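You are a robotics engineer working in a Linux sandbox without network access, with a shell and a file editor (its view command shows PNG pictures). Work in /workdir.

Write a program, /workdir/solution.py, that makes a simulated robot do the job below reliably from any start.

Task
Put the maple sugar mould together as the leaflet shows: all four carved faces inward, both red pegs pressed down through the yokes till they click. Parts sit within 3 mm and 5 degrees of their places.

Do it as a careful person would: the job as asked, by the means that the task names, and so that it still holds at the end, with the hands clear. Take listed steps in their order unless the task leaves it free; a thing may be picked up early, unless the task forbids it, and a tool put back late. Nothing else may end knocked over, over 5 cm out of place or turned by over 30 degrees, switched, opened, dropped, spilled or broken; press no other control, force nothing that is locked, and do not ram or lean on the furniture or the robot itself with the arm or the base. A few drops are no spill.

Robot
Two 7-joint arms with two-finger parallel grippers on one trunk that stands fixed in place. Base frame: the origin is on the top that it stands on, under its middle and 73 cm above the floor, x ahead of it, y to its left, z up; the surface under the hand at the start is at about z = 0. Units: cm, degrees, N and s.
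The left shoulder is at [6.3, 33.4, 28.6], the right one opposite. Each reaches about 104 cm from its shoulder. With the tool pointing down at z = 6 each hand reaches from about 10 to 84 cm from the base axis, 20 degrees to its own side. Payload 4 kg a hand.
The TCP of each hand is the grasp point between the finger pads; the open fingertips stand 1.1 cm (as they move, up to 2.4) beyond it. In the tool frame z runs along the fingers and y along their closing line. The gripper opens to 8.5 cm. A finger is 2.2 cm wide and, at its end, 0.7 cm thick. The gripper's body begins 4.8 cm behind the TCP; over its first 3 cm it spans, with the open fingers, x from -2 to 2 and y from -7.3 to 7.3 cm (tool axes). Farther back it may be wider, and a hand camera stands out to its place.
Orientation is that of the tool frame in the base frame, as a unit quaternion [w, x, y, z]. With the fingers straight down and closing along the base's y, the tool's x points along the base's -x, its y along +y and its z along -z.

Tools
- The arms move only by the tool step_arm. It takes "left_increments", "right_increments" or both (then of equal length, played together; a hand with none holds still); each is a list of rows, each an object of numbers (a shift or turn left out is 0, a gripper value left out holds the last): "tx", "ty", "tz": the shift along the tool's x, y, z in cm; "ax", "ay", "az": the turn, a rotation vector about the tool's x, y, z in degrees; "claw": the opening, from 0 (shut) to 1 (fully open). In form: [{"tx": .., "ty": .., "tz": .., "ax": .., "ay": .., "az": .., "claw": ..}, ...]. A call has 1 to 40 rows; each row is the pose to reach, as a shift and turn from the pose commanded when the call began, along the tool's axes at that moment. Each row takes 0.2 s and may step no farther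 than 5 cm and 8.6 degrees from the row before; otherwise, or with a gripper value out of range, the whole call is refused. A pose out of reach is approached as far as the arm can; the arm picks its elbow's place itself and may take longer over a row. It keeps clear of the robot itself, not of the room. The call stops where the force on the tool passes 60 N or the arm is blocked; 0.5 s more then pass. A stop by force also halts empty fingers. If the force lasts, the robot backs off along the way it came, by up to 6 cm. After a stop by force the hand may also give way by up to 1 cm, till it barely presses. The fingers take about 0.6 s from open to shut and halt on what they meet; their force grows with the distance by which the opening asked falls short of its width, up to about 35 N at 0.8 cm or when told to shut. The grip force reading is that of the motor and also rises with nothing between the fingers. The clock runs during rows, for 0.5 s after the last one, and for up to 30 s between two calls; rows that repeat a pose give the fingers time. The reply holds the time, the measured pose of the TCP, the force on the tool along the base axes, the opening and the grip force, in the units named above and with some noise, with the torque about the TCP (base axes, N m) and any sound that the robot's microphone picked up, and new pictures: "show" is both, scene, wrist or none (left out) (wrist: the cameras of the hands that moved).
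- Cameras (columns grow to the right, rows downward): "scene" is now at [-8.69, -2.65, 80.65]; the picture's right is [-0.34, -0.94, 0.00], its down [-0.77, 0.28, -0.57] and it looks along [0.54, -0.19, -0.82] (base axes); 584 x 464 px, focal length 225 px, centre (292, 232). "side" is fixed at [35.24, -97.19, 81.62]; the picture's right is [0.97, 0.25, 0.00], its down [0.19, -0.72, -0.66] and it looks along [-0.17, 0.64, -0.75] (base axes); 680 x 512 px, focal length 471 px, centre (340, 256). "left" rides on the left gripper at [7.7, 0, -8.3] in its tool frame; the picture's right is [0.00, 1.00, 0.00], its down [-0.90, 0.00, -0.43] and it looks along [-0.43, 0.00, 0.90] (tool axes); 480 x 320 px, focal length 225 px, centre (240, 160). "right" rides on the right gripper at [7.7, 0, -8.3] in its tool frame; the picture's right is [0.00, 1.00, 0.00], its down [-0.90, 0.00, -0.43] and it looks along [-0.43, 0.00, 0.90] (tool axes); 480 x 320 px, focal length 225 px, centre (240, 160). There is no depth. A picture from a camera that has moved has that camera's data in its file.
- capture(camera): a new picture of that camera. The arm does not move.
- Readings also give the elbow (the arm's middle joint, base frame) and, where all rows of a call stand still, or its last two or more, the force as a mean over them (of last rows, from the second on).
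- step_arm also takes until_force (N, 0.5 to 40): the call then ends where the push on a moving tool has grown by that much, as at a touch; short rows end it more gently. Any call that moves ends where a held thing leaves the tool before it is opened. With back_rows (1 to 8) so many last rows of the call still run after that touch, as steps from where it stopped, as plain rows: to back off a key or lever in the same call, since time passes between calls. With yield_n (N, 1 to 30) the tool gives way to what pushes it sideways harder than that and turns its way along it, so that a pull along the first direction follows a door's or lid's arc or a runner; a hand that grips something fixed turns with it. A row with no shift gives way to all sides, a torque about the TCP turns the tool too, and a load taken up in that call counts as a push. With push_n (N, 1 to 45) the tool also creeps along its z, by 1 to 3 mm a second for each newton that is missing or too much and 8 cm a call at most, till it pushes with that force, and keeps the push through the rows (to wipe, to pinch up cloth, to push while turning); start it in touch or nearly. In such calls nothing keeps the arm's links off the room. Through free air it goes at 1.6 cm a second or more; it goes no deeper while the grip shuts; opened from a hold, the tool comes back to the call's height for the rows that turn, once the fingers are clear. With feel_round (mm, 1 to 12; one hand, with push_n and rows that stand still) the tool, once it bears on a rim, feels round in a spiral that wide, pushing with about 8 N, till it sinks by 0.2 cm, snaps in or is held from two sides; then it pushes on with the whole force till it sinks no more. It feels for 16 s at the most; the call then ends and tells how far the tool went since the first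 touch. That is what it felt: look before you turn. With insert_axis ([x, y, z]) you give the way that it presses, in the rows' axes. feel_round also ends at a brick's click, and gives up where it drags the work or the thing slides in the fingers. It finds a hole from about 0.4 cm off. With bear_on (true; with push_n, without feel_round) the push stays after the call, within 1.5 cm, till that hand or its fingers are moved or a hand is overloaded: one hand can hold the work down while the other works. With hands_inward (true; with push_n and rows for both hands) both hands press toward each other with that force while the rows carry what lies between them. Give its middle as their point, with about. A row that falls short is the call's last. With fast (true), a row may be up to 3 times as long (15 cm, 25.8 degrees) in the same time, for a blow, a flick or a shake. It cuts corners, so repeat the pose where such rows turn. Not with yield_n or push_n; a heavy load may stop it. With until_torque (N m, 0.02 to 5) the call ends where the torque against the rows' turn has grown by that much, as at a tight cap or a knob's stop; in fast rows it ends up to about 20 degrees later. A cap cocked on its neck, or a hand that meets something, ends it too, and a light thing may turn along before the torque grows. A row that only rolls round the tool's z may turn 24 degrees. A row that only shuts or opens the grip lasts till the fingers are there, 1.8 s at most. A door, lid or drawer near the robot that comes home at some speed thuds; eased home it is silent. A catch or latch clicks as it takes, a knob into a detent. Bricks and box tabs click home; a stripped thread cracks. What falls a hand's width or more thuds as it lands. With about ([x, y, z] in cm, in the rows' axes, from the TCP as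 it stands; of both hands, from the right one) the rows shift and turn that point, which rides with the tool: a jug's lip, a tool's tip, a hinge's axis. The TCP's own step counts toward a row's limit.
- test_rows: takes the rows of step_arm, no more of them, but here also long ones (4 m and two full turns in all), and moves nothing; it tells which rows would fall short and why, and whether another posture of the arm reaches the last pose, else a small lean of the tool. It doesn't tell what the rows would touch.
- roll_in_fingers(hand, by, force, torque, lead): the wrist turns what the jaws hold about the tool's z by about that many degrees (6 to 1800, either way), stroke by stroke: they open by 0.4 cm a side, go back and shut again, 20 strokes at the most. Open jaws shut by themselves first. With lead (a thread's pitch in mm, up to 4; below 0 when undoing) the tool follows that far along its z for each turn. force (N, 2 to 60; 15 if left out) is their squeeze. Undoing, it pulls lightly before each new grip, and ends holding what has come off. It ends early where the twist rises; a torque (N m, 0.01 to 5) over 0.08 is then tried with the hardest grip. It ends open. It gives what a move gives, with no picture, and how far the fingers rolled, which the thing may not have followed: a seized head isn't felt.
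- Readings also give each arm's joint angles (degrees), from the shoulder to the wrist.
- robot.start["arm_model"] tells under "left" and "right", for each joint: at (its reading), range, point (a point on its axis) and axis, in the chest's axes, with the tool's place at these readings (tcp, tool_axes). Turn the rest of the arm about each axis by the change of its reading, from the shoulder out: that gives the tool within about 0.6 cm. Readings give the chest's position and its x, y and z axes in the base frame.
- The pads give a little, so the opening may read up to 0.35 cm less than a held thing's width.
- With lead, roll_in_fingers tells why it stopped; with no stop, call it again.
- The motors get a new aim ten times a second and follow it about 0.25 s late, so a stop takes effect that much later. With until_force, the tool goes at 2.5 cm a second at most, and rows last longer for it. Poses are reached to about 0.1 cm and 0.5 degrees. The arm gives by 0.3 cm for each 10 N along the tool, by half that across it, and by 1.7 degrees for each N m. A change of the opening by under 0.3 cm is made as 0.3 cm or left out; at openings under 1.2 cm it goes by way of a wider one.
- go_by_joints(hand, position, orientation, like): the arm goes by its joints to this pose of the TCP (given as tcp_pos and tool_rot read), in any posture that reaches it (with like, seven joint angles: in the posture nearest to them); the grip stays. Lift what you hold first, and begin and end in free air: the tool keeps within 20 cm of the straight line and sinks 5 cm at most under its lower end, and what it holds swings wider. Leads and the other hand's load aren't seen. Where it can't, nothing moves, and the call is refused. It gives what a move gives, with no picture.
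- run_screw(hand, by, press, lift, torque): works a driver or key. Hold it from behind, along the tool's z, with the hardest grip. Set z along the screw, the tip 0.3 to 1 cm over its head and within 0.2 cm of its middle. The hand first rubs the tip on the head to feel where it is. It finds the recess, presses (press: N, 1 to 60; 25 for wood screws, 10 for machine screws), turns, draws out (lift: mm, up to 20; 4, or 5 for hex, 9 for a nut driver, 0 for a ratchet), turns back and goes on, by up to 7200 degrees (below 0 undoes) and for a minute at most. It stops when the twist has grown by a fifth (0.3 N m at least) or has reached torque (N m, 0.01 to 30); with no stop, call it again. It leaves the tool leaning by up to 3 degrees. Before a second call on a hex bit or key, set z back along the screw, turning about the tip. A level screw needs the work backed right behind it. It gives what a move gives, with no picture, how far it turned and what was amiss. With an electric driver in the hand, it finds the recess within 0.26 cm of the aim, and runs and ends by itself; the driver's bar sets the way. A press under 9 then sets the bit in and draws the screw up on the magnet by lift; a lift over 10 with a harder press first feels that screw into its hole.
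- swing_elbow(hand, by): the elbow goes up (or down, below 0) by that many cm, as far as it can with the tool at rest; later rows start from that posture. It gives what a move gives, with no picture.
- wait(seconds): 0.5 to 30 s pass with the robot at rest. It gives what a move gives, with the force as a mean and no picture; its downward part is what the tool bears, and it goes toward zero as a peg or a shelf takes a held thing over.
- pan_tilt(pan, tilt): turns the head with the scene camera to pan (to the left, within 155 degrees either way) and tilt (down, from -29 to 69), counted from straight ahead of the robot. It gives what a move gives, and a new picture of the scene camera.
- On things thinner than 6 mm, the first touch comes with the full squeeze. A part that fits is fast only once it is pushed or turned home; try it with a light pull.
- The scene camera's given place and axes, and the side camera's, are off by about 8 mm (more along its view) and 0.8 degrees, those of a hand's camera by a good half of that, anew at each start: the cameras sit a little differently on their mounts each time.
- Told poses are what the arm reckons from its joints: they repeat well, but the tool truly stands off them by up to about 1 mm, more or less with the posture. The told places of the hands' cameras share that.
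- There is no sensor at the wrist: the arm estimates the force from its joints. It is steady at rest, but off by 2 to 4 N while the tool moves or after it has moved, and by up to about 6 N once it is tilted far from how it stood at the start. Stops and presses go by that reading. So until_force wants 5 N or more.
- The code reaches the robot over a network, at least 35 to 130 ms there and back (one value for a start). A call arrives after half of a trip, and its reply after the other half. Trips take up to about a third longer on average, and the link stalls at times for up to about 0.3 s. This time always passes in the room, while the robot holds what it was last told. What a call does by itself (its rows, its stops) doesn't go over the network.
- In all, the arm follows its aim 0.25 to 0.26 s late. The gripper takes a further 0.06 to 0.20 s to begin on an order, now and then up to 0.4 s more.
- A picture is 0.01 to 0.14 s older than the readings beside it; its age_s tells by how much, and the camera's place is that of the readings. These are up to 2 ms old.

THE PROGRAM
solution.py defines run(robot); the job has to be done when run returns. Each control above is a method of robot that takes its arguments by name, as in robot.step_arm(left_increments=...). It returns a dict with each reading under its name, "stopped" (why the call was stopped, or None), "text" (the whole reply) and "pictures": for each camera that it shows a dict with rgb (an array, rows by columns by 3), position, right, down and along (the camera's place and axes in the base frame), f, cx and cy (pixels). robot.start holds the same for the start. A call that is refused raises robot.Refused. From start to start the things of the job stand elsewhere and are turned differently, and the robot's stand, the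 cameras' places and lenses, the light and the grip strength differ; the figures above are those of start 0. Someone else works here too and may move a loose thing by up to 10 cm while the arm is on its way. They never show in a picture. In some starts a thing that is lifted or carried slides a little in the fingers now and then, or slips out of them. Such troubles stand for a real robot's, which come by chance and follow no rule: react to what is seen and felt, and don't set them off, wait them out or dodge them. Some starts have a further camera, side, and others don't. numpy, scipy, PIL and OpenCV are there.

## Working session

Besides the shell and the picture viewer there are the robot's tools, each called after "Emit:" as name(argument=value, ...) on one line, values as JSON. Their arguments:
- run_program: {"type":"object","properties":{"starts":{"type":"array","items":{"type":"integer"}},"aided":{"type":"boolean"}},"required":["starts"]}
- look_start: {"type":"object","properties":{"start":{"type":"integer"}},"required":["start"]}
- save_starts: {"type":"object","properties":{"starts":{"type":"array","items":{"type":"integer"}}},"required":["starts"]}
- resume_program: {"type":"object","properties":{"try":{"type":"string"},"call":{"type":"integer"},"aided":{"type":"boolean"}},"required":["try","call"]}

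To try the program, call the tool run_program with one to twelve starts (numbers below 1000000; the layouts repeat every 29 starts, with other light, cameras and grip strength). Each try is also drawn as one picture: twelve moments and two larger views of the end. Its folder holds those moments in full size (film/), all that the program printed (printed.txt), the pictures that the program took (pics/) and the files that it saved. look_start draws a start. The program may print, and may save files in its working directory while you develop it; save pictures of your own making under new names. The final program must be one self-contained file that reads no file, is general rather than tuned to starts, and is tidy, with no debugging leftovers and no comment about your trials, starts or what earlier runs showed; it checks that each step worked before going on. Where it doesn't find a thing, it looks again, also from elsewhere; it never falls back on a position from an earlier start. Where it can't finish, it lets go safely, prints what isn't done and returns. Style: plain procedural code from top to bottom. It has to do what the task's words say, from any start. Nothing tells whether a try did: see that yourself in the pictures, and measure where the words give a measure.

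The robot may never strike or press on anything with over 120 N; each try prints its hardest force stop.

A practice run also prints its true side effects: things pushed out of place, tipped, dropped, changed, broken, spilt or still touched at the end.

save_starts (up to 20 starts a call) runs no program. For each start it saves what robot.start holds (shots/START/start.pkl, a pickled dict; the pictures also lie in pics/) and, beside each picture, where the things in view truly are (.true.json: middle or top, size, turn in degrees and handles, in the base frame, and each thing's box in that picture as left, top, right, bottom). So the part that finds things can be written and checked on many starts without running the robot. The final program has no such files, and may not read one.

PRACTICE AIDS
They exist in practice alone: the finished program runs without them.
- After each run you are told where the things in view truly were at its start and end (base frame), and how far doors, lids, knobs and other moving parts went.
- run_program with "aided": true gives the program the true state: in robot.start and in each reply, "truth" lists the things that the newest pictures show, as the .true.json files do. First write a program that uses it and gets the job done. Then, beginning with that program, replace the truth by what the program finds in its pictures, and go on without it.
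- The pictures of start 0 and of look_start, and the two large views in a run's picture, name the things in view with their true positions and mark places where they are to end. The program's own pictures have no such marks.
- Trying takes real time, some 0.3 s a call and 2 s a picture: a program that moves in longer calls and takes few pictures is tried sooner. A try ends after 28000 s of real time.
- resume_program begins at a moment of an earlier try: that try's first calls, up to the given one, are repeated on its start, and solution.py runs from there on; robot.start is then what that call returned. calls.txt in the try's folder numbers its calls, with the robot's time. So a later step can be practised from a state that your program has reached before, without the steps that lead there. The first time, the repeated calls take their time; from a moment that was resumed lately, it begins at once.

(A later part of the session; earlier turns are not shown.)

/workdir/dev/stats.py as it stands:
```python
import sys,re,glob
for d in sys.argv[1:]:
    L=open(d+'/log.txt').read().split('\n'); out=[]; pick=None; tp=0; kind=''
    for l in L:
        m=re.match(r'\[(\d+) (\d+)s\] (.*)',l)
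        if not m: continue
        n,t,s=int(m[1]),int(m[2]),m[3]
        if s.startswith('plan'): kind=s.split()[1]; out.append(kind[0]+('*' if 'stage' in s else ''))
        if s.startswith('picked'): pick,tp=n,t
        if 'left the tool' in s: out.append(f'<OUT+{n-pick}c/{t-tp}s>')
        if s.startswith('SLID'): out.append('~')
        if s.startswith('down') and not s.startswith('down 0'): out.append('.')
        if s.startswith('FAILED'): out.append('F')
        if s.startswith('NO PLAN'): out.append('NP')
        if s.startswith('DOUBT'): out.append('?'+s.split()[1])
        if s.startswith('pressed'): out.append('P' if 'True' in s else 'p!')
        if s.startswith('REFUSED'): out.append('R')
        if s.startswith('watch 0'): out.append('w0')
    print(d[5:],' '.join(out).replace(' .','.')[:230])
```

```bash
cd /workdir && cat src/7_work.py
```

```text
# ---------------------------------------------------------------- taking a part


def true_tool(view, wanted):
    """The pose to ask for so that the tool comes to the wanted one, going by what a fit made of this view."""
    return tool_pose(view["hand"]) @ inverse(view_tool(view)) @ wanted


def step_down_to(hand, target):
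    """The arm ignores very small changes of its aim, so each aim is reached from a little above."""
    return move(hand, raised(target, 0.4), target, stride=1.5)


def come_above(hand, posture):
    """Takes a hand to where its work begins, by way of its parking place if need be."""
    arrived = make_room(hand) and travel(hand, posture)
    if arrived is None:
        arrived = park(hand) and travel(hand, posture)
    STATE["no way"] = arrived is None
    return arrived


def check_around(view):
    """Tells whether the loose things in a picture still stand where they did."""
    things = [thing for thing in loose_ones(*LOOSE, "tumbler") if np.linalg.norm(thing["pose"][:3, 3] - eye(view)[:3, 3]) < 42]
    before = [thing["pose"] for thing in things]
    fit([dict(view)], [(thing, NUDGED) for thing in things], (4, 3, 2))
    for thing, frame in zip(things, before):
        thing["pose"] = frame
    note("around", [(t["kind"], round(t["match"], 2), int(t["count"])) for t in things if t["count"] > 60])
    return is_as_known(things, 0.25)


def refit(view, thing, spread=NUDGED):
    """Brings a loose part's pose up to date; tells whether it is still about where it was."""
    before = thing["pose"]
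    fit([view], [(thing, spread)], (6, 4, 3, 2, 1.5))
    note("refit", thing["kind"], twist(inverse(before) @ thing["pose"]), thing["match"], thing["count"])
    return thing["match"] > 0.35 and is_as_known([thing], 0.45 if thing["kind"] == "peg" else 0.6)


def is_held(thing):
    return width(thing["hand"]) > thing["width"] - 0.6


def pick(thing, grip):
    """Takes a part and lifts it clear of everything; tells whether it is in the hand."""
    hand, (thing["pose"], posture, rise) = grip["hand"], grip["stops"][0]
    set_opening(hand, grip["width"] + 1.6)
    if not come_above(hand, posture):
        return False
    view = look(hand)
    if not (refit(view, thing) and check_around(view)):
        return False
    for height in (4, 0):
        target = true_tool(view, raised(thing["pose"] @ grip["tool"], height))
        if not move(hand, raised(target, 1.5), target, stride=0.6, until_force=10):
            return False
        view = look(hand)
        if not refit(view, thing, SETTLED) and (height or thing["match"] < 0.2):
            return False
    set_opening(hand, 0)
    off = twist(inverse(view_tool(view)) @ thing["pose"] @ grip["tool"])
    note("picked", off, width(hand))
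    if abs(width(hand) - grip["width"]) > 0.45:
        set_opening(hand, grip["width"] + 1.6)
        return False
    held = pose(off[:3] * [1, 0, 1], off[3:] * [0, 1, 0]) @ inverse(grip["tool"])
    thing.update(hand=hand, gripped=held, held=held, width=grip["width"])
    start = tool_pose(hand)
    move(hand, raised(start, 3), stride=0.6) and move(hand, raised(start, rise), stride=1.5)
    return is_held(thing)


def find_slide(views, thing):
    """Finds whether a part has slid or turned between the pads."""
    pads = pose((0, 0, fingertip(thing["width"]) - 0.7))

    def fit_from(x, z, angle):
        thing["held"] = pads @ pose((x, 0, z), (0, angle, 0)) @ inverse(pads) @ thing["gripped"]
        fit([dict(view, told=view["told"] @ view["jitter"], jitter=np.eye(4)) for view in views], [(thing, SLID)])
        skin = apply(pose_in(views[0], thing), SHAPES[thing["kind"]]["skin"])
        is_free = not any(is_inside(apply(inverse(part["pose"]), skin), SHAPES[part["kind"]]["solids"], 0.25).any()
                          for part in of_kind("base") + placed_parts())
        return is_free * thing["match"] * thing["count"] / (thing["count"] + 30), thing["count"], thing["held"]

    fits = [fit_from(0, 0, 0)]
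    if thing["match"] < 0.72:
        fits += [fit_from(*start) for start in grid((-0.6, 0, 0.6), (-0.6, 0, 0.6, 1.2), range(-18, 19, 6))]
    merit, count, held = max(fits, key=lambda entry: entry[0] + 0.06 * (entry is fits[0]))
    slide = twist(held @ inverse(thing["gripped"]))
    slid = merit > 0.45 and farthest(thing["kind"], held, thing["gripped"]) > 0.2
    note("SLID" if slid else "held", slide, merit, fits[0][0], count, len(fits))
    if slid:
        thing["gripped"] = pose(slide[:3] * [1, 0, 1], slide[3:] * [0, 1, 0]) @ thing["gripped"]


def look_at_held(thing, may_slide=True):
    """The working hand's picture, after the part and the mould were fitted to it and to the watching hand's."""
    views = [look(thing["hand"])]
    if thing["watched"]:
        views.append(dict(look(other_hand(thing["hand"])), partner=views[0]))
    if may_slide:
        fit_mould(views)
        find_slide(views, thing)
    thing["held"] = thing["gripped"]
    fit_mould(views, [(thing, WATCHED if thing["watched"] else FIRM)])
    return views[0]


def let_go(thing, play, rise):
    """Opens the fingers a little and takes the hand straight up."""
    hand = thing["hand"]
    thing.update(pose=tool_pose(hand) @ thing["held"], hand=None)
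    set_opening(hand, thing["width"] + play)
    start = tool_pose(hand)
    return move(hand, raised(start, 2.5), stride=0.6) and move(hand, raised(start, rise), stride=1.5)


def put_down(thing, grip):
    """Sets a held part on the table; tells whether it stands there as meant."""
    hand, (frame, posture, rise) = thing["hand"], grip["stops"][-1]
    if not (come_above(hand, posture) and is_held(thing)):
        return False
    thing["watched"] = watch(thing, rise)
    if not (is_held(thing) and check_around(look_at_held(thing))):
        return False
    target = frame @ inverse(thing["held"])
    if not (move(hand, raised(target, 1), stride=1, until_force=8) and is_held(thing)):
        return False
    move(hand, raised(target, -0.2), stride=0.1, until_force=6)
    note("put down", tool_pose(hand)[2, 3] - target[2, 3])
    if not is_held(thing) or tool_pose(hand)[2, 3] > target[2, 3] + 0.6:
        return False
    let_go(thing, 1.6, rise)
    thing["pose"] = frame
    return refit(look(hand), thing)


def push_clear(part):
    """Pushes a part that can't be taken where it lies to where there is more room; tells whether there was a way."""
    plan = plan_push(part)
    if plan:
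        hand, tool, posture, shift = plan
        note("PUSH", hand, twist(tool), shift)
        STATE["trying"] = [(hand, tool)]
        set_opening(hand, 0)
        if come_above(hand, posture) and refit(look(hand), part) and move(hand, tool, stride=0.6, until_force=8):
            move(hand, pose(shift) @ tool, stride=0.4, until_force=15)
            move(hand, pose(-0.5 * unit(shift)) @ tool_pose(hand))
    return bool(plan)


# ---------------------------------------------------------------- putting a part in its place

# How high above its place a part first has to fit between the others.
ENTRY = {"side": 0.8, "end": 5.8, "yoke": 1.0, "peg": 7.7}
# A part that stands no higher than this above its place is caught by it, and settles when it is let go.
ENGAGED = {"side": 0.4, "end": 0.7, "yoke": 0.68, "peg": 0.5}
# Changes of the aim for one try after another: along the part's x and y, and about its z.
TRIES = [(0, 0, 0), (0.08, 0, 0), (-0.08, 0, 0), (0, 0.07, 0), (0, -0.07, 0), (0.04, 0, 0.6), (-0.04, 0, -0.6),
         (0.1, 0.08, 0), (-0.1, -0.08, 0), (0.1, -0.08, 0), (-0.1, 0.08, 0), (0.18, 0, 0), (-0.18, 0, 0)]


def seat_for(kind, goal):
    """Where a part has to enter, going by how the parts that take it stand."""
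    if kind == "side":
        return goal
    if kind == "peg":
        holes = [apply(yoke["pose"], (0, 0, 3)) for yoke in of_kind("yoke")]
        hole = min(holes, key=lambda hole: np.linalg.norm(hole - goal[:3, 3]))
        return pose((*(hole - goal[:3, 3])[:2], 0)) @ goal
    slots = []
    for side in of_kind("side"):
        along = apply(inverse(base_pose() @ side["place"]), goal[:3, 3])[0]
        slots.append(apply(inverse(goal) @ side["pose"], (along, 0, 6.6)))
    (x, y, _), (length, skew, _) = (slots[0] + slots[1]) / 2, slots[0] - slots[1]
    return goal @ pose((x, y, 0), (0, 0, np.degrees(np.arctan(skew / length))))


def look_at_work(thing, may_slide=True):
    """The working hand's picture after a fit; None if the part or the mould is no longer there."""
    if not is_held(thing):
        return None
    view = look_at_held(thing, may_slide)
    note("mould", [(round(t["match"], 2), int(t["count"])) for t in of_kind("base") + placed_parts() + [thing]], twist(thing["held"] @ inverse(thing["gripped"])))
    others = [part for part in placed_parts() if part["kind"] != "peg"]
    return view if is_as_known(of_kind("base"), 0.4) and is_as_known(others, 0.25) else None


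def put_in(thing, grip, place):
    """Lowers a held part into its place and lets go; tells whether it sits there."""
    hand, kind, (goal, posture, rise) = thing["hand"], thing["kind"], grip["stops"][-1]
    goal = inverse(base_pose()) @ goal
    entry = ENTRY[kind] - PROUD * (kind == "peg")
    if not (come_above(hand, posture) and is_held(thing)):
        return False
    thing["watched"] = watch(thing, rise)
    view = look_at_work(thing)
    for number, (x, y, yaw) in enumerate(TRIES):
        for height in (1.6, 0.9)[number > 0:] + (0.5,):
            if not view:
                return False
            wanted = seat_for(kind, base_pose() @ goal) @ pose((x, y, entry + height), (0, 0, yaw))
            note("miss", twist(inverse(view_tool(view) @ thing["held"]) @ wanted))
            target = true_tool(view, wanted @ inverse(thing["held"]))
            view = step_down_to(hand, target) and (look_at_work(thing) if height > 0.5 else view)
        start = tool_pose(hand)
        note("last", twist(inverse(start @ thing["held"]) @ target @ thing["held"]))
        if view and move(hand, raised(start, -1.0), stride=0.1, until_force=7):
            move(hand, raised(start, -0.6 - entry), stride=0.25, until_force=8)
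        view = look_at_work(thing, may_slide=start[2, 3] - tool_pose(hand)[2, 3] < 2)
        if not view:
            return False
        off = inverse(base_pose() @ goal) @ view_tool(view) @ thing["held"]
        lift = (apply(off, SHAPES[kind]["skin"]) - SHAPES[kind]["skin"])[:, 2]
        note("down", number, twist(off), lift.max(), force(hand))
        if np.abs(lift).max() < ENGAGED[kind]:
            break
        view = move(hand, raised(start, 1.2), stride=0.5) and look_at_work(thing)
    else:
        return False
    let_go(thing, 0.7, rise)
    thing["place"] = place
    refind_mould([look(each) for each in HANDS if each == hand or thing["watched"]])
    return thing["place"] is place


def press(peg):
    """Presses a peg down with the shut fingertips; tells whether it has clicked home."""
    options = touches(apply(base_pose() @ peg["place"], (0, 0, 9.5)), thing_obstacles([peg]), 7)
    if not options:
        return False
    _, hand, tool, posture = options[0]
    STATE["trying"] = [(hand, tool)]
    tool = inverse(base_pose()) @ tool
    set_opening(hand, 0)
    if not come_above(hand, posture):
        return False
    view = look(hand)
    fit_mould([view])
    if not is_as_known(of_kind("base"), 0.5):
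        return False
    home = true_tool(view, base_pose() @ tool)
    step_down_to(hand, raised(home, 1.6))
    for preload, stir in ((0, 0), (0, 0.15), (0.4, 0.3)):
        move(hand, raised(home, -0.3), stride=0.1, until_force=6)
        note("touch", tool_pose(hand)[2, 3] - home[2, 3], force(hand))
        if stir:
            touch = raised(tool_pose(hand), -0.1)
            move(hand, *(pose(stir * way) @ touch for way in np.tile(around(8), (2, 1))), raised(touch, -preload))
        move(hand, raised(tool_pose(hand), -2.4), stride=0.1, until_force=38)
        height = tool_pose(hand)[2, 3] - home[2, 3]
        peg["clicked"] = any(sound in STATE["reading"]["text"] for sound in ("snap", "click")) or stir > 0 and abs(height) < 0.2
        note("pressed", height, force(hand), peg["clicked"])
        move(hand, raised(home, 1.2), stride=0.5)
        if peg["clicked"]:
            break
    move(hand, raised(home, 7))
    return peg["clicked"]


# ---------------------------------------------------------------- the job

MOST_STEPS, MOST_FAILURES = 70, 14


def next_step():
    """Does the next thing that the mould needs; tells whether that went as meant."""
    for peg in placed_parts():
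        if peg["kind"] == "peg" and not peg["clicked"] and not held_parts():
            return press(peg)
    kind = next(kind for kind in PLACES if free_places(kind))
    for part in loose_ones(kind):
        if not part["faced"]:
            find_carving(part)
    fallen = [part for part in loose_ones(kind) if is_fallen(part)]
    for parts in [held_parts()] if held_parts() else [[part] for part in fallen] + [loose_ones(kind)]:
        plan = plan_move(kind, parts)
        if plan:
            break
        note("NO PLAN", kind)
        if any(push_clear(part) for part in parts if not part["hand"]):
            break
    if not plan:
        return False
    part, grip, place = plan
    note("plan", kind, grip["hand"], grip["cost"], twist(grip["tool"]), "stage" if place is None else "mould", twist(grip["stops"][-1][0]))
    STATE["trying"] = [(grip["hand"], stop[0] @ grip["tool"]) for stop in grip["stops"]]
    if not (part["hand"] or pick(part, grip)):
        return False
    return put_down(part, grip) if place is None else put_in(part, grip, place)


def back_off():
    """After a failure: notes where it was and what fell, and takes the hands up from among the things."""
    STATE["shunned"] += STATE["trying"]
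    hands = [hand for hand, _ in STATE["trying"][:1]]
    last = STATE["spots"][-1] if STATE["spots"] else base_pose()[:3, 3]
    STATE["spots"].append(np.r_[tool_pose(hands[0])[:2, 3], 0] if hands else last + 8 * around(5)[2 * len(STATE["spots"]) % 5])
    forget([part for part in held_parts() if not is_held(part)])
    for hand in hands:
        move(hand, raised(tool_pose(hand), max(0, 21 - tool_pose(hand)[2, 3])), stride=1.5)


def is_done():
    return not any(map(free_places, PLACES)) and all(peg["clicked"] for peg in of_kind("peg"))


def work():
    """Goes step by step, and looks at everything anew after each failure."""
    sure, failures = False, 0
    for _ in range(MOST_STEPS):
        STATE.update({"trying": [], "no way": False})
        if not sure:
            sure = find_everything()
            failures += not sure
        elif is_done():
            refind_mould(look_round(base_pose()[:3, 3], 34))
            if is_done():
                return
            back_off()
            sure = False
        elif not next_step():
            note("FAILED")
            back_off()
            failures += 1
            is_over_mould = held_parts() and np.linalg.norm(STATE["spots"][-1] - base_pose()[:3, 3]) < 14
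            sure = STATE["no way"] or is_over_mould and refind_mould([look(hand) for hand in HANDS])
        if failures > STOP_AFTER:
            return


def clear_hands():
    """Sets down what is still held, on a free spot or else right below, and parks both hands."""
    for part in held_parts():
        hand, grip = part["hand"], move_by_stage(part, [present_grip(part)], [])
        if grip:
            put_down(part, grip)
        if part["hand"]:
            drop = lowest(part["kind"], tool_pose(hand) @ part["held"])
            move(hand, raised(tool_pose(hand), -drop), stride=0.5, until_force=6)
            let_go(part, 1.6, CARRY)
    for hand in HANDS:
        make_room(hand)


def run(robot):
    get_ready(robot)
    for stage in (work, clear_hands):
        try:
            stage()
        except robot.Refused as refusal:
            print("The robot refused a move:", refusal)
    for kind in PLACES:
        if free_places(kind):
            print(f"Not done: {len(free_places(kind))} of the 2 {kind}s not in place.")
    if not all(peg["clicked"] for peg in placed_parts() if peg["kind"] == "peg"):
        print("Not done: a peg has not clicked.")
    if is_done():
        print("The mould is together.")
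```

Emit:
run_program(starts=[14,16,17,18])

```text
start 14: the program ran to its end; ended at 2211 s after 813 calls; force stops 0; side effects: none; picture: runs/013_start14/film.png
truly, at the start (base frame, cm): mould base middle [20.8, 4.3, 1.1], turned -170.0 degrees; mould side middle [19.3, 30.2, 3.3], turned -101.0 degrees; mould end middle [30.7, -30.6, 3.9], turned -80.0 degrees; notched yoke middle [22.2, -40.0, 1.5], turned -176.0 degrees; mould side middle [31.1, 23.0, 3.3], turned -59.0 degrees; mould end middle [19.9, -27.3, 3.9], turned -121.0 degrees; notched yoke middle [26.2, -18.2, 1.5], turned 0.0 degrees; locking peg middle [33.2, -43.7, 5.3], turned 117.0 degrees; locking peg middle [35.5, -48.2, 5.3], turned 117.0 degrees; water pitcher middle [51.2, -7.1, 9.5], turned 120.0 degrees; plastic tumbler middle [51.0, -34.0, 5.3], turned 90.0 degrees; peg block middle [34.4, -46.0, 1.6], turned -63.0 degrees; plastic tumbler middle [54.0, -43.0, 5.3], turned 90.0 degrees; plastic tumbler middle [54.0, -25.0, 5.3], turned 90.0 degrees; leaflet middle [53.8, 29.9, 13.3], turned -100.0 degrees
truly, at the end (base frame, cm): mould base middle [20.8, 4.3, 1.1], turned -170.0 degrees; mould side middle [20.3, 7.7, 4.7], turned 9.0 degrees; mould end middle [25.7, 5.2, 6.1], turned -81.0 degrees; notched yoke middle [28.2, 5.5, 7.5], turned -171.0 degrees; mould side middle [21.4, 1.0, 4.7], turned -171.0 degrees; mould end middle [15.9, 3.5, 6.1], turned 99.0 degrees; notched yoke middle [13.4, 3.1, 7.5], turned 9.0 degrees; locking peg middle [13.4, 3.1, 6.1], turned 9.0 degrees; locking peg middle [28.2, 5.5, 6.1], turned 83.0 degrees; peg block middle [34.4, -46.0, 1.6], turned -63.0 degrees; cubby 11 door middle [17.9, 87.1, 37.8],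 turned to 0.0 degrees (shut 0.0, open 95.0); plastic tumbler middle [54.0, -43.0, 5.3], turned 90.0 degrees; plastic tumbler middle [51.0, -34.0, 5.3], turned 90.0 degrees; leaflet middle [53.8, 29.9, 13.3], turned -100.0 degrees; cubby 12 door middle [47.9, 87.1, 37.8], turned to 0.0 degrees (shut 0.0, open 95.0)
truly, parts that move: cubby 12 door turns from 0 (shut) to 95 (open) degrees: 0 at the start, 0 to 0 on the way, 0 at the end; cubby 11 door turns from 0 (shut) to 95 (open) degrees: 0 at the start, 0 to 0 on the way, 0 at the end
The mould is together.

start 16: the program ran to its end; ended at 3826 s after 1265 calls; force stops 0; side effects: none; picture: runs/013_start16/film.png
truly, at the start (base frame, cm): mould base middle [20.5, 24.3, 1.1], turned -107.0 degrees; mould side middle [13.4, 49.7, 3.3], turned -61.0 degrees; mould end middle [11.4, 1.8, 3.9], turned -107.0 degrees; notched yoke middle [12.2, -12.7, 1.5], turned 159.0 degrees; mould side middle [27.1, 51.0, 3.3], turned -104.0 degrees; mould end middle [20.0, -13.8, 3.9], turned -104.0 degrees; notched yoke middle [20.5, 6.0, 1.5], turned -118.0 degrees; locking peg middle [27.5, -16.3, 5.3], turned 123.0 degrees; locking peg middle [30.3, -20.4, 5.3], turned 123.0 degrees; leaflet middle [44.6, 47.8, 13.3], turned -90.0 degrees; water pitcher middle [41.2, 12.9, 9.5], turned 120.0 degrees; plastic tumbler middle [44.0, -5.0, 5.3], turned 90.0 degrees; plastic tumbler middle [41.0, -14.0, 5.3], turned 90.0 degrees; peg block middle [28.9, -18.3, 1.6], turned -57.0 degrees; plastic tumbler middle [44.0, -23.0, 5.3], turned 90.0 degrees
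truly, at the end (base frame, cm): mould base middle [20.5, 24.3, 1.1], turned -107.0 degrees; mould side middle [23.7, 23.4, 4.7], turned -107.0 degrees; mould end middle [19.1, 19.6, 6.1], turned 163.0 degrees; notched yoke middle [18.3, 17.2, 7.5], turned 73.0 degrees; mould side middle [17.2, 25.3, 4.7], turned 73.0 degrees; mould end middle [21.9, 29.1, 6.1], turned -17.0 degrees; notched yoke middle [34.8, -21.6, 1.0], turned 128.0 degrees; locking peg middle [27.3, -16.1, 5.3], turned 125.0 degrees; locking peg middle [30.1, -20.1, 5.3], turned 124.0 degrees; leaflet middle [44.6, 47.8, 13.3], turned -90.0 degrees; plastic tumbler middle [44.0, -23.0, 5.3], turned 90.0 degrees
Not done: 1 of the 2 yokes not in place.
Not done: 2 of the 2 pegs not in place.

start 17: the program ran to its end; ended at 2262 s after 852 calls; force stops 0; side effects: none; picture: runs/013_start17/film.png
truly, at the start (base frame, cm): mould base middle [30.2, 20.6, 1.1], turned 104.0 degrees; mould side middle [20.5, 44.8, 3.3], turned -61.0 degrees; mould end middle [26.4, -1.1, 3.9], turned -124.0 degrees; notched yoke middle [16.8, 23.2, 1.5], turned 155.0 degrees; mould side middle [38.9, 43.7, 3.3], turned -113.0 degrees; mould end middle [21.0, -21.5, 3.9], turned -122.0 degrees; notched yoke middle [3.9, 12.7, 1.5], turned -88.0 degrees; locking peg middle [32.0, -21.7, 5.3], turned 127.0 degrees; locking peg middle [35.0, -25.7, 5.3], turned 127.0 degrees; leaflet middle [55.6, 48.4, 13.3], turned -91.0 degrees; plastic tumbler middle [54.0, -5.0, 5.3], turned 90.0 degrees; water pitcher middle [51.2, 12.9, 9.5], turned 120.0 degrees; plastic tumbler middle [51.0, -14.0, 5.3], turned 90.0 degrees; peg block middle [33.5, -23.7, 1.6], turned -53.0 degrees; plastic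 tumbler middle [54.0, -23.0, 5.3], turned 90.0 degrees
truly, at the end (base frame, cm): mould base middle [30.3, 20.5, 1.1], turned 104.0 degrees; mould side middle [27.0, 19.7, 4.7], turned 104.0 degrees; mould end middle [29.1, 25.4, 6.1], turned 14.0 degrees; notched yoke middle [28.4, 27.8, 7.5], turned -76.0 degrees; mould side middle [33.6, 21.4, 4.7], turned -76.0 degrees; mould end middle [31.5, 15.7, 6.1], turned -166.0 degrees; notched yoke middle [32.1, 13.2, 7.5], turned 104.0 degrees; locking peg middle [28.4, 27.8, 6.1], turned 104.0 degrees; locking peg middle [32.1, 13.2, 6.1], turned -177.0 degrees; leaflet middle [55.6, 48.4, 13.3], turned -91.0 degrees; peg block middle [33.5, -23.7, 1.6], turned -53.0 degrees
The mould is together.

start 18: the program ran to its end; ended at 1553 s after 609 calls; force stops 0; side effects: none; picture: runs/013_start18/film.png
truly, at the start (base frame, cm): mould base middle [26.1, 25.0, 1.1], turned 165.0 degrees; mould side middle [24.4, 50.1, 3.3], turned -86.0 degrees; mould end middle [17.4, -2.6, 3.9], turned -104.0 degrees; notched yoke middle [34.1, 10.9, 1.5], turned -102.0 degrees; mould side middle [33.2, 45.3, 3.3], turned -100.0 degrees; mould end middle [30.9, -18.8, 3.9], turned -86.0 degrees; notched yoke middle [22.0, -20.9, 1.5], turned 121.0 degrees; locking peg middle [41.1, -14.9, 5.3], turned 66.0 degrees; locking peg middle [39.0, -19.5, 5.3], turned 66.0 degrees; leaflet middle [50.5, 48.0, 13.3], turned -89.0 degrees; plastic tumbler middle [54.0, -5.0, 5.3], turned 90.0 degrees; plastic tumbler middle [51.0, -14.0, 5.3], turned 90.0 degrees; water pitcher middle [51.2, 12.9, 9.5], turned 120.0 degrees; peg block middle [40.0, -17.2, 1.6], turned -114.0 degrees; plastic tumbler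 middle [54.0, -23.0, 5.3], turned 90.0 degrees
truly, at the end (base frame, cm): mould base middle [26.0, 24.9, 1.1], turned 165.0 degrees; mould side middle [25.2, 21.6, 4.7], turned 165.0 degrees; mould end middle [30.9, 23.6, 6.1], turned -105.0 degrees; notched yoke middle [18.9, 26.9, 7.5], turned 164.0 degrees; mould side middle [27.0, 28.2, 4.7], turned -15.0 degrees; mould end middle [21.3, 26.2, 6.1], turned 75.0 degrees; notched yoke middle [33.3, 22.8, 7.5], turned -15.0 degrees; locking peg middle [33.3, 22.8, 6.1], turned 76.0 degrees; locking peg middle [18.9, 26.9, 6.1], turned -15.0 degrees; leaflet middle [50.5, 48.0, 13.3], turned -89.0 degrees
The mould is together.
```

```bash
cd /workdir && python3 dev/stats.py runs/013*; cat dev/lg.sh; for s in 14 16 17 18; do echo == $s; grep -E "DROP|FAILED|NO PLAN|PUSH|plan |left the|STOP|REFUSED|cpu" runs/013_start$s/log.txt | cut -c1-170; done
```

```text
013_start14 s s <OUT+3c/5s> F s* ?side s ~ e e <OUT+3c/4s> F NP F e* ?end e ~ y <OUT+13c/20s> ~ y p <OUT+3c/3s> F p* ?peg F p ~ P p P
013_start16 s R ~ ~ s* <OUT+3c/4s> F s* ~ s* R ~ s e <OUT+3c/5s> F e* <OUT+8c/21s> F e* R R e ~ e y <OUT+3c/4s> F y* <OUT+5c/14s> F NP y NP NP F NP NP F NP NP F NP NP F NP NP F NP NP F NP NP F NP NP F NP NP F NP NP F
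013_start17 s. s <OUT+3c/4s> F s e <OUT+3c/3s> F e* e e y ~. y <OUT+3c/4s> F y* y* ~ y. p <OUT+4c/7s> F p* p ~.. P NP NP F p P
013_start18 s <OUT+5c/13s> F s e e y y <OUT+5c/12s> F y* y p ~.. P p <OUT+5c/7s> F p ~ P
#!/bin/bash
# lg.sh RUN [from to]: short log
awk -v a=${2:-0} -v b=${3:-99999} '{n=substr($1,2)+0; if(n>=a&&n<=b) print}' $1/log.txt | grep -v -E "\] (${X:-around|mould|miss|refit|last|found|seated\?|carving|picked|touch|pressed|placed|held|watch})" | sed -E 's/ +/ /g; s/step_arm stopped in row/row/; s/: the force on the tool changed.*//' | cut -c1-${W:-150}
== 14
[71 219s] plan side right 0.546 [   0.       0.       6.298 -180.       0.       0.   ] mould [  21.291    0.912    1.401    0.      -0.034 -170.508]
[103 273s] plan side right 65.050 [   3.039    0.       6.24    -0.    -165.      -0.   ] mould [20.156  7.626  1.415  0.007 -0.01   9.63 ]
[115 300s] DROP left the tool lift side [18.67 27.06 17.49]
[117 303s] FAILED
[177 506s] plan side left 95.381 [  -0.721    1.421    3.3    -41.769  100.84  -100.84 ] stage [ 33.65   -8.858  10.    -90.729  52.382  90.729]
[194 562s] STOP step_arm stopped in row 12 (left hand): the force on the tool changed by as much as was asked; the commanded pose now lies on the
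[204 587s] plan side right 90.766 [   0.849    0.       6.071   -0.    -150.      -0.   ] mould [20.216  7.7    1.409 -0.024 -0.008  9.715]
[237 637s] plan end left 0.158 [  0.      0.      7.399   0.    180.      0.   ] mould [15.824  3.323  2.217 -0.018  0.011 99.214]
[262 700s] STOP step_arm stopped in row 22 (left hand): the force on the tool changed by as much as was asked; the commanded pose now lies on the
[269 705s] plan end left 15.253 [   0.       0.       7.399 -180.       0.       0.   ] mould [ 25.685   5.083   2.203  -0.023  -0.002 -80.556]
[281 730s] DROP left the tool lift end [ 30.56 -30.64  14.88]
[283 733s] FAILED
[341 923s] NO PLAN end
[341 923s] PUSH left [ 29.531 -16.623   2.768 178.46   23.495  -0.   ] [ 2.562 -9.563  0.   ]
[349 963s] FAILED
[410 1158s] plan end right 99.024 [   0.       1.544    4.394  100.84  -100.84    41.769] stage [  26.   24.    0.   -0.   -0. -120.]
[441 1248s] plan end right 0.071 [   0.       0.       7.399 -180.       0.       0.   ] mould [ 25.667   4.918   2.211   0.034   0.045 -80.477]
[473 1309s] plan yoke left 21.919 [   5.45     0.       3.186 -180.       0.       0.   ] mould [ 13.303   2.971   6.013   0.025   0.029 -80.514]
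[496 1358s] DROP left the tool above yoke [14.21 -2.41 10.95]
[510 1374s] plan yoke left 79.086 [ -5.45    0.      3.186   0.    180.      0.   ] mould [ 28.151   5.527   6.009   0.044   0.053 -80.544]
[543 1434s] plan peg right 1.037 [  0.      0.     10.286   0.    180.      0.   ] mould [  13.33     3.002    1.909   -0.03     0.115 -170.484]
[557 1479s] DROP left the tool lift peg [ 35.6  -48.22  16.34]
[559 1482s] FAILED
[624 1698s] plan peg right 46.433 [  -1.686    0.       8.6   -127.279    0.    -127.279] stage [ 29.632 -13.899   0.389  44.427  76.951 -48.061]
[643 1754s] STOP step_arm stopped in row 12 (right hand): the force on the tool changed by as much as was asked; the commanded pose now lies on th
[647 1758s] FAILED
[710 1953s] plan peg right 114.079 [  1.293   0.     10.06  173.867  -0.    -46.587] mould [28.116  5.492  1.94   0.131 -0.058 39.5  ]
[749 2045s] STOP step_arm stopped in row 17 (right hand): the force on the tool changed by as much as was asked; the commanded pose now lies on th
[752 2052s] plan peg right 2.250 [   0.       0.      10.286 -180.       0.       0.   ] mould [  13.348    3.016    1.942    0.032    0.208 -170.568]
[791 2125s] STOP step_arm stopped in row 15 (right hand): the force on the tool changed by as much as was asked; the commanded pose now lies on th
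[792 2131s] STOP step_arm stopped in row 24 (right hand): the force on the tool changed by as much as was asked; the commanded pose now lies on th
[813 2211s] cpu 241.269
== 16
[61 198s] plan side right 132.615 [  1.201   0.      5.801 166.298  -0.    -68.883] mould [  23.718   23.402    1.398    0.02    -0.017 -106.745]
[81 266s] REFUSED go_by_joints it found no way there; nothing moved [ 44.8  16.4 -35.6 101.4  83.7  36.7 -33.5] [ 46.545  31.194 -34.933 119.102 128.747  19.37   59.215]
[102 300s] plan side left 70.052 [ -0.439   0.      6.24    0.    165.      0.   ] stage [  26.  -36.    0.   -0.   -0. -150.]
[117 338s] DROP left the tool lift side [27.27 51.43 12.69]
[119 341s] FAILED
[187 551s] plan side left 42.953 [  -0.264    1.685    3.3    -15.703  119.274 -119.274] stage [ 28.858 -37.65    0.75   52.382 -90.729 -90.729]
[211 611s] plan side right 93.647 [-0.721  1.421  3.3   84.923 35.176 35.176] stage [ 24.35  -33.142  10.     46.724  80.928 -46.724]
[225 642s] REFUSED go_by_joints it found no way there; nothing moved [  51.3   33.6   32.1  123.6   12.8   63.  -148. ] [ 11.749  25.515  -0.323 107.486  12.699  90.566  
[239 682s] plan side right 112.338 [  -0.849    0.       6.071 -173.867    0.     -46.587] mould [17.153 25.288  1.399 -0.028 -0.013 73.522]
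[273 744s] plan end left 71.984 [  0.44    0.      7.341 178.46   -0.    -23.495] mould [ 21.813  29.103   2.2    -0.005  -0.02  -16.448]
[288 776s] DROP left the tool lift end [ 19.91 -14.12  18.24]
[290 780s] FAILED
[356 993s] plan end left 0.651 [  0.      1.872   3.6    69.282  69.282 -69.282] stage [ 20.    -27.9     0.7     0.    127.279 127.279]
[373 1037s] STOP step_arm stopped in row 11 (left hand): the held thing left the tool; the commanded pose is now the measured one
[373 1037s] FAILED
[436 1231s] plan end left 152.356 [  0.      1.722   4.161  90.729 -90.729  52.382] stage [ 38. -42.   0.   0.   0.  30.]
[448 1251s] REFUSED go_by_joints it found no way there; nothing moved [ 45.3  40.6 -46.3 103.   65.4  29.2 129.6] [  60.669   51.821  -16.937   87.403  139.75    25.712 -
[450 1258s] REFUSED go_by_joints it found no way there; nothing moved [ 52.7  46.4 -32.3  95.3 103.1  28.2  -3.6] [  60.669   51.821  -16.937   87.403  139.75    25.712 -
[469 1309s] plan end right 0.170 [   0.       0.       7.399 -180.       0.       0.   ] mould [ 21.638  28.743   2.201   0.039   0.026 -16.078]
[502 1375s] plan end right 83.293 [  -0.85     0.       7.171 -173.867    0.     -46.587] mould [ 19.035  19.518   2.203   0.059  -0.035 163.611]
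[536 1441s] plan yoke right 22.771 [   5.45     0.       3.186 -180.       0.       0.   ] mould [ 22.616  31.517   6.01    0.031   0.038 -16.396]
[548 1482s] DROP left the tool lift yoke [25.12  3.48 14.9 ]
[550 1486s] FAILED
[614 1691s] plan yoke right 109.962 [  0.814   1.86    1.5    87.752 -23.513 -23.513] stage [  24.701  -48.75     5.6   -110.402  -29.582 -110.402]
[628 1740s] STOP go_by_joints stopped (right hand): the held thing left the tool; the commanded pose is now the measured one
[628 1740s] FAILED
[689 1946s] NO PLAN yoke
[689 1946s] plan yoke left 47.864 [  -5.45     0.       3.186 -180.       0.       0.   ] mould [ 18.32   17.159   6.013   0.089  -0.072 163.481]
[722 2017s] NO PLAN yoke
[722 2017s] NO PLAN yoke
[722 2017s] FAILED
[784 2195s] NO PLAN yoke
[784 2195s] NO PLAN yoke
[784 2195s] FAILED
[847 2391s] NO PLAN yoke
[847 2391s] NO PLAN yoke
[847 2391s] FAILED
[906 2600s] NO PLAN yoke
[906 2600s] NO PLAN yoke
[906 2600s] FAILED
[961 2789s] NO PLAN yoke
[961 2789s] NO PLAN yoke
[961 2789s] FAILED
[1023 2986s] NO PLAN yoke
[1023 2986s] NO PLAN yoke
[1023 2986s] FAILED
[1083 3195s] NO PLAN yoke
[1083 3195s] NO PLAN yoke
[1083 3195s] FAILED
[1142 3389s] NO PLAN yoke
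[1142 3389s] NO PLAN yoke
[1142 3389s] FAILED
[1204 3606s] NO PLAN yoke
[1204 3606s] NO PLAN yoke
[1204 3606s] FAILED
[1263 3810s] NO PLAN yoke
[1263 3810s] NO PLAN yoke
[1263 3810s] FAILED
[1265 3826s] cpu 460.454
== 17
[52 180s] plan side left 0.531 [   0.       0.       6.298 -180.       0.       0.   ] mould [ 33.486  21.446   1.393  -0.005   0.012 -75.858]
[77 253s] STOP step_arm stopped in row 8 (left hand): the force on the tool changed by as much as was asked; the commanded pose now lies on the 
[95 266s] plan side left 89.220 [ -0.849   0.      6.071   0.    150.      0.   ] mould [ 26.932  19.644   1.402  -0.085  -0.006 103.972]
[108 301s] DROP left the tool lift side [20.17 45.5  11.15]
[110 304s] FAILED
[162 459s] plan side left 105.448 [ -3.449   0.      6.071   0.    150.      0.   ] mould [ 26.926  19.7     1.401  -0.061  -0.061 104.052]
[195 529s] plan end right 0.303 [  0.      0.      7.399   0.    180.      0.   ] mould [29.125 25.302  2.204  0.004 -0.09  13.959]
[207 561s] DROP left the tool lift end [26.35 -1.15 12.35]
[209 565s] FAILED
[274 766s] plan end left 1.129 [-1.699  0.     5.7    0.    90.     0.   ] stage [ 27.95   -9.377   3.1   -90.729  52.382  90.729]
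[292 833s] STOP step_arm stopped in row 12 (left hand): the force on the tool changed by as much as was asked; the commanded pose now lies on the
[296 838s] plan end right 98.655 [ -0.85    0.      7.171   0.    150.      0.   ] mould [29.124 25.477  2.194  0.03  -0.125 13.725]
[330 910s] plan end left 0.415 [   0.       0.       7.399 -180.       0.       0.   ] mould [  31.507   15.633    2.189    0.174    0.017 -165.92 ]
[364 974s] plan yoke right 20.527 [  -5.45     0.       3.186 -180.       0.       0.   ] mould [32.103 13.239  5.979  0.039 -0.115 14.037]
[409 1060s] plan yoke right 24.787 [  5.45    0.      3.186   0.    180.      0.   ] mould [  28.488   27.774    5.985    0.152    0.064 -165.742]
[421 1082s] DROP left the tool lift yoke [14.47 18.4   9.5 ]
[423 1086s] FAILED
[486 1300s] plan yoke right 113.039 [ -0.814  -1.86    1.5   -87.752  23.513 -23.513] stage [  27.299   -5.25     5.6    110.402   29.582 -110.402]
[504 1365s] STOP step_arm stopped in row 12 (right hand): the force on the tool changed by as much as was asked; the commanded pose now lies on th
[508 1370s] plan yoke left 95.055 [   1.192    0.       2.692   -0.    -135.      -0.   ] stage [26. -6.  0.  0.  0. -0.]
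[532 1452s] plan yoke left 21.889 [   5.45     0.       3.186 -180.       0.       0.   ] mould [28.546 28.013  5.984  0.043 -0.141 14.03 ]
[555 1502s] STOP step_arm stopped in row 9 (left hand): the force on the tool changed by as much as was asked; the commanded pose now lies on the 
[573 1516s] plan peg right 2.874 [   0.       0.      10.286 -180.       0.       0.   ] mould [ 28.434  27.867   1.87    0.122  -0.114 -75.816]
[586 1556s] DROP left the tool travel peg [ 38.93 -16.23  23.84]
[588 1559s] FAILED
[653 1758s] plan peg right 20.211 [-1.686  0.     8.6    0.    90.     0.   ] stage [  30.101   -3.632    0.389  105.578   28.29  -114.214]
[671 1816s] STOP step_arm stopped in row 13 (right hand): the force on the tool changed by as much as was asked; the commanded pose now lies on th
[675 1821s] plan peg left 116.195 [ -1.642   0.      9.792   0.    135.      0.   ] mould [ 32.166  13.309   1.873  -0.115  -0.163 103.398]
[700 1870s] STOP step_arm stopped in row 11 (left hand): the force on the tool changed by as much as was asked; the commanded pose now lies on the
[710 1878s] STOP step_arm stopped in row 11 (left hand): the force on the tool changed by as much as was asked; the commanded pose now lies on the
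[734 1913s] STOP step_arm stopped in row 12 (left hand): the force on the tool changed by as much as was asked; the commanded pose now lies on the
[735 1918s] STOP step_arm stopped in row 23 (left hand): the force on the tool changed by as much as was asked; the commanded pose now lies on the
[737 1920s] NO PLAN end
[737 1920s] NO PLAN end
[737 1920s] FAILED
[790 2088s] plan peg right 3.024 [  0.      0.     10.286   0.    180.      0.   ] mould [ 28.498  27.81    1.878   0.216  -0.125 -75.96 ]
[829 2178s] STOP step_arm stopped in row 14 (right hand): the force on the tool changed by as much as was asked; the commanded pose now lies on th
[852 2262s] cpu 282.080
== 18
[54 183s] plan side left 41.526 [ -0.439   0.      6.24    0.    165.      0.   ] mould [ 25.228  21.745   1.392  -0.109  -0.05  164.788]
[69 231s] DROP left the tool above side [25.64 21.58 18.71]
[71 234s] FAILED
[125 395s] plan side left 78.919 [  0.439   0.      6.24  178.46   -0.    -23.495] mould [ 27.012  28.312   1.394   0.025  -0.095 -15.41 ]
[158 469s] plan end right 0.380 [  0.      0.      7.399   0.    180.      0.   ] mould [  30.91    23.643    2.2      0.107   -0.058 -105.543]
[190 529s] plan end right 2.626 [   0.       0.       7.399 -180.       0.       0.   ] mould [21.241 26.306  2.191 -0.055 -0.08  74.481]
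[223 587s] plan yoke right 21.683 [   5.45     0.       3.186 -180.       0.       0.   ] mould [18.788 26.967  5.997 -0.062 -0.08  74.483]
[257 646s] plan yoke left 21.952 [  5.45    0.      3.186   0.    180.      0.   ] mould [33.274 22.938  6.022 -0.074 -0.066 74.519]
[272 685s] DROP left the tool travel yoke [23.25 -2.81 14.84]
[274 688s] FAILED
[334 878s] plan yoke left 91.645 [  1.41   -1.264   1.5    52.382 -90.729 -90.729] stage [ 32.75    1.299   5.6    46.724 -80.928  46.724]
[357 957s] plan yoke left 111.663 [  6.91    0.      2.343 155.885  -0.    -90.   ] mould [  33.304   23.022    6.021    0.138   -0.038 -105.597]
[391 1015s] plan peg right 0.360 [  0.      0.     10.286   0.    180.      0.   ] mould [ 18.913  27.208   1.899  -0.16   -0.085 164.098]
[419 1087s] STOP step_arm stopped in row 4 (right hand): the force on the tool changed by as much as was asked; the commanded pose now lies on the
[430 1096s] STOP step_arm stopped in row 4 (right hand): the force on the tool changed by as much as was asked; the commanded pose now lies on the
[455 1136s] STOP step_arm stopped in row 17 (right hand): the force on the tool changed by as much as was asked; the commanded pose now lies on th
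[458 1144s] plan peg left 1.990 [   0.       0.      10.286 -180.       0.       0.   ] mould [ 33.295  22.925   1.919   0.027  -0.124 -15.803]
[474 1182s] DROP left the tool travel peg [40.75 -7.77 23.34]
[476 1185s] FAILED
[542 1379s] plan peg right 134.863 [ -1.642   0.      9.792   0.    135.      0.   ] mould [ 33.327  22.998   1.928  -0.086  -0.149 104.499]
[581 1472s] STOP step_arm stopped in row 17 (left hand): the force on the tool changed by as much as was asked; the commanded pose now lies on the
[582 1477s] STOP step_arm stopped in row 22 (left hand): the force on the tool changed by as much as was asked; the commanded pose now lies on the
[609 1553s] cpu 176.818
```

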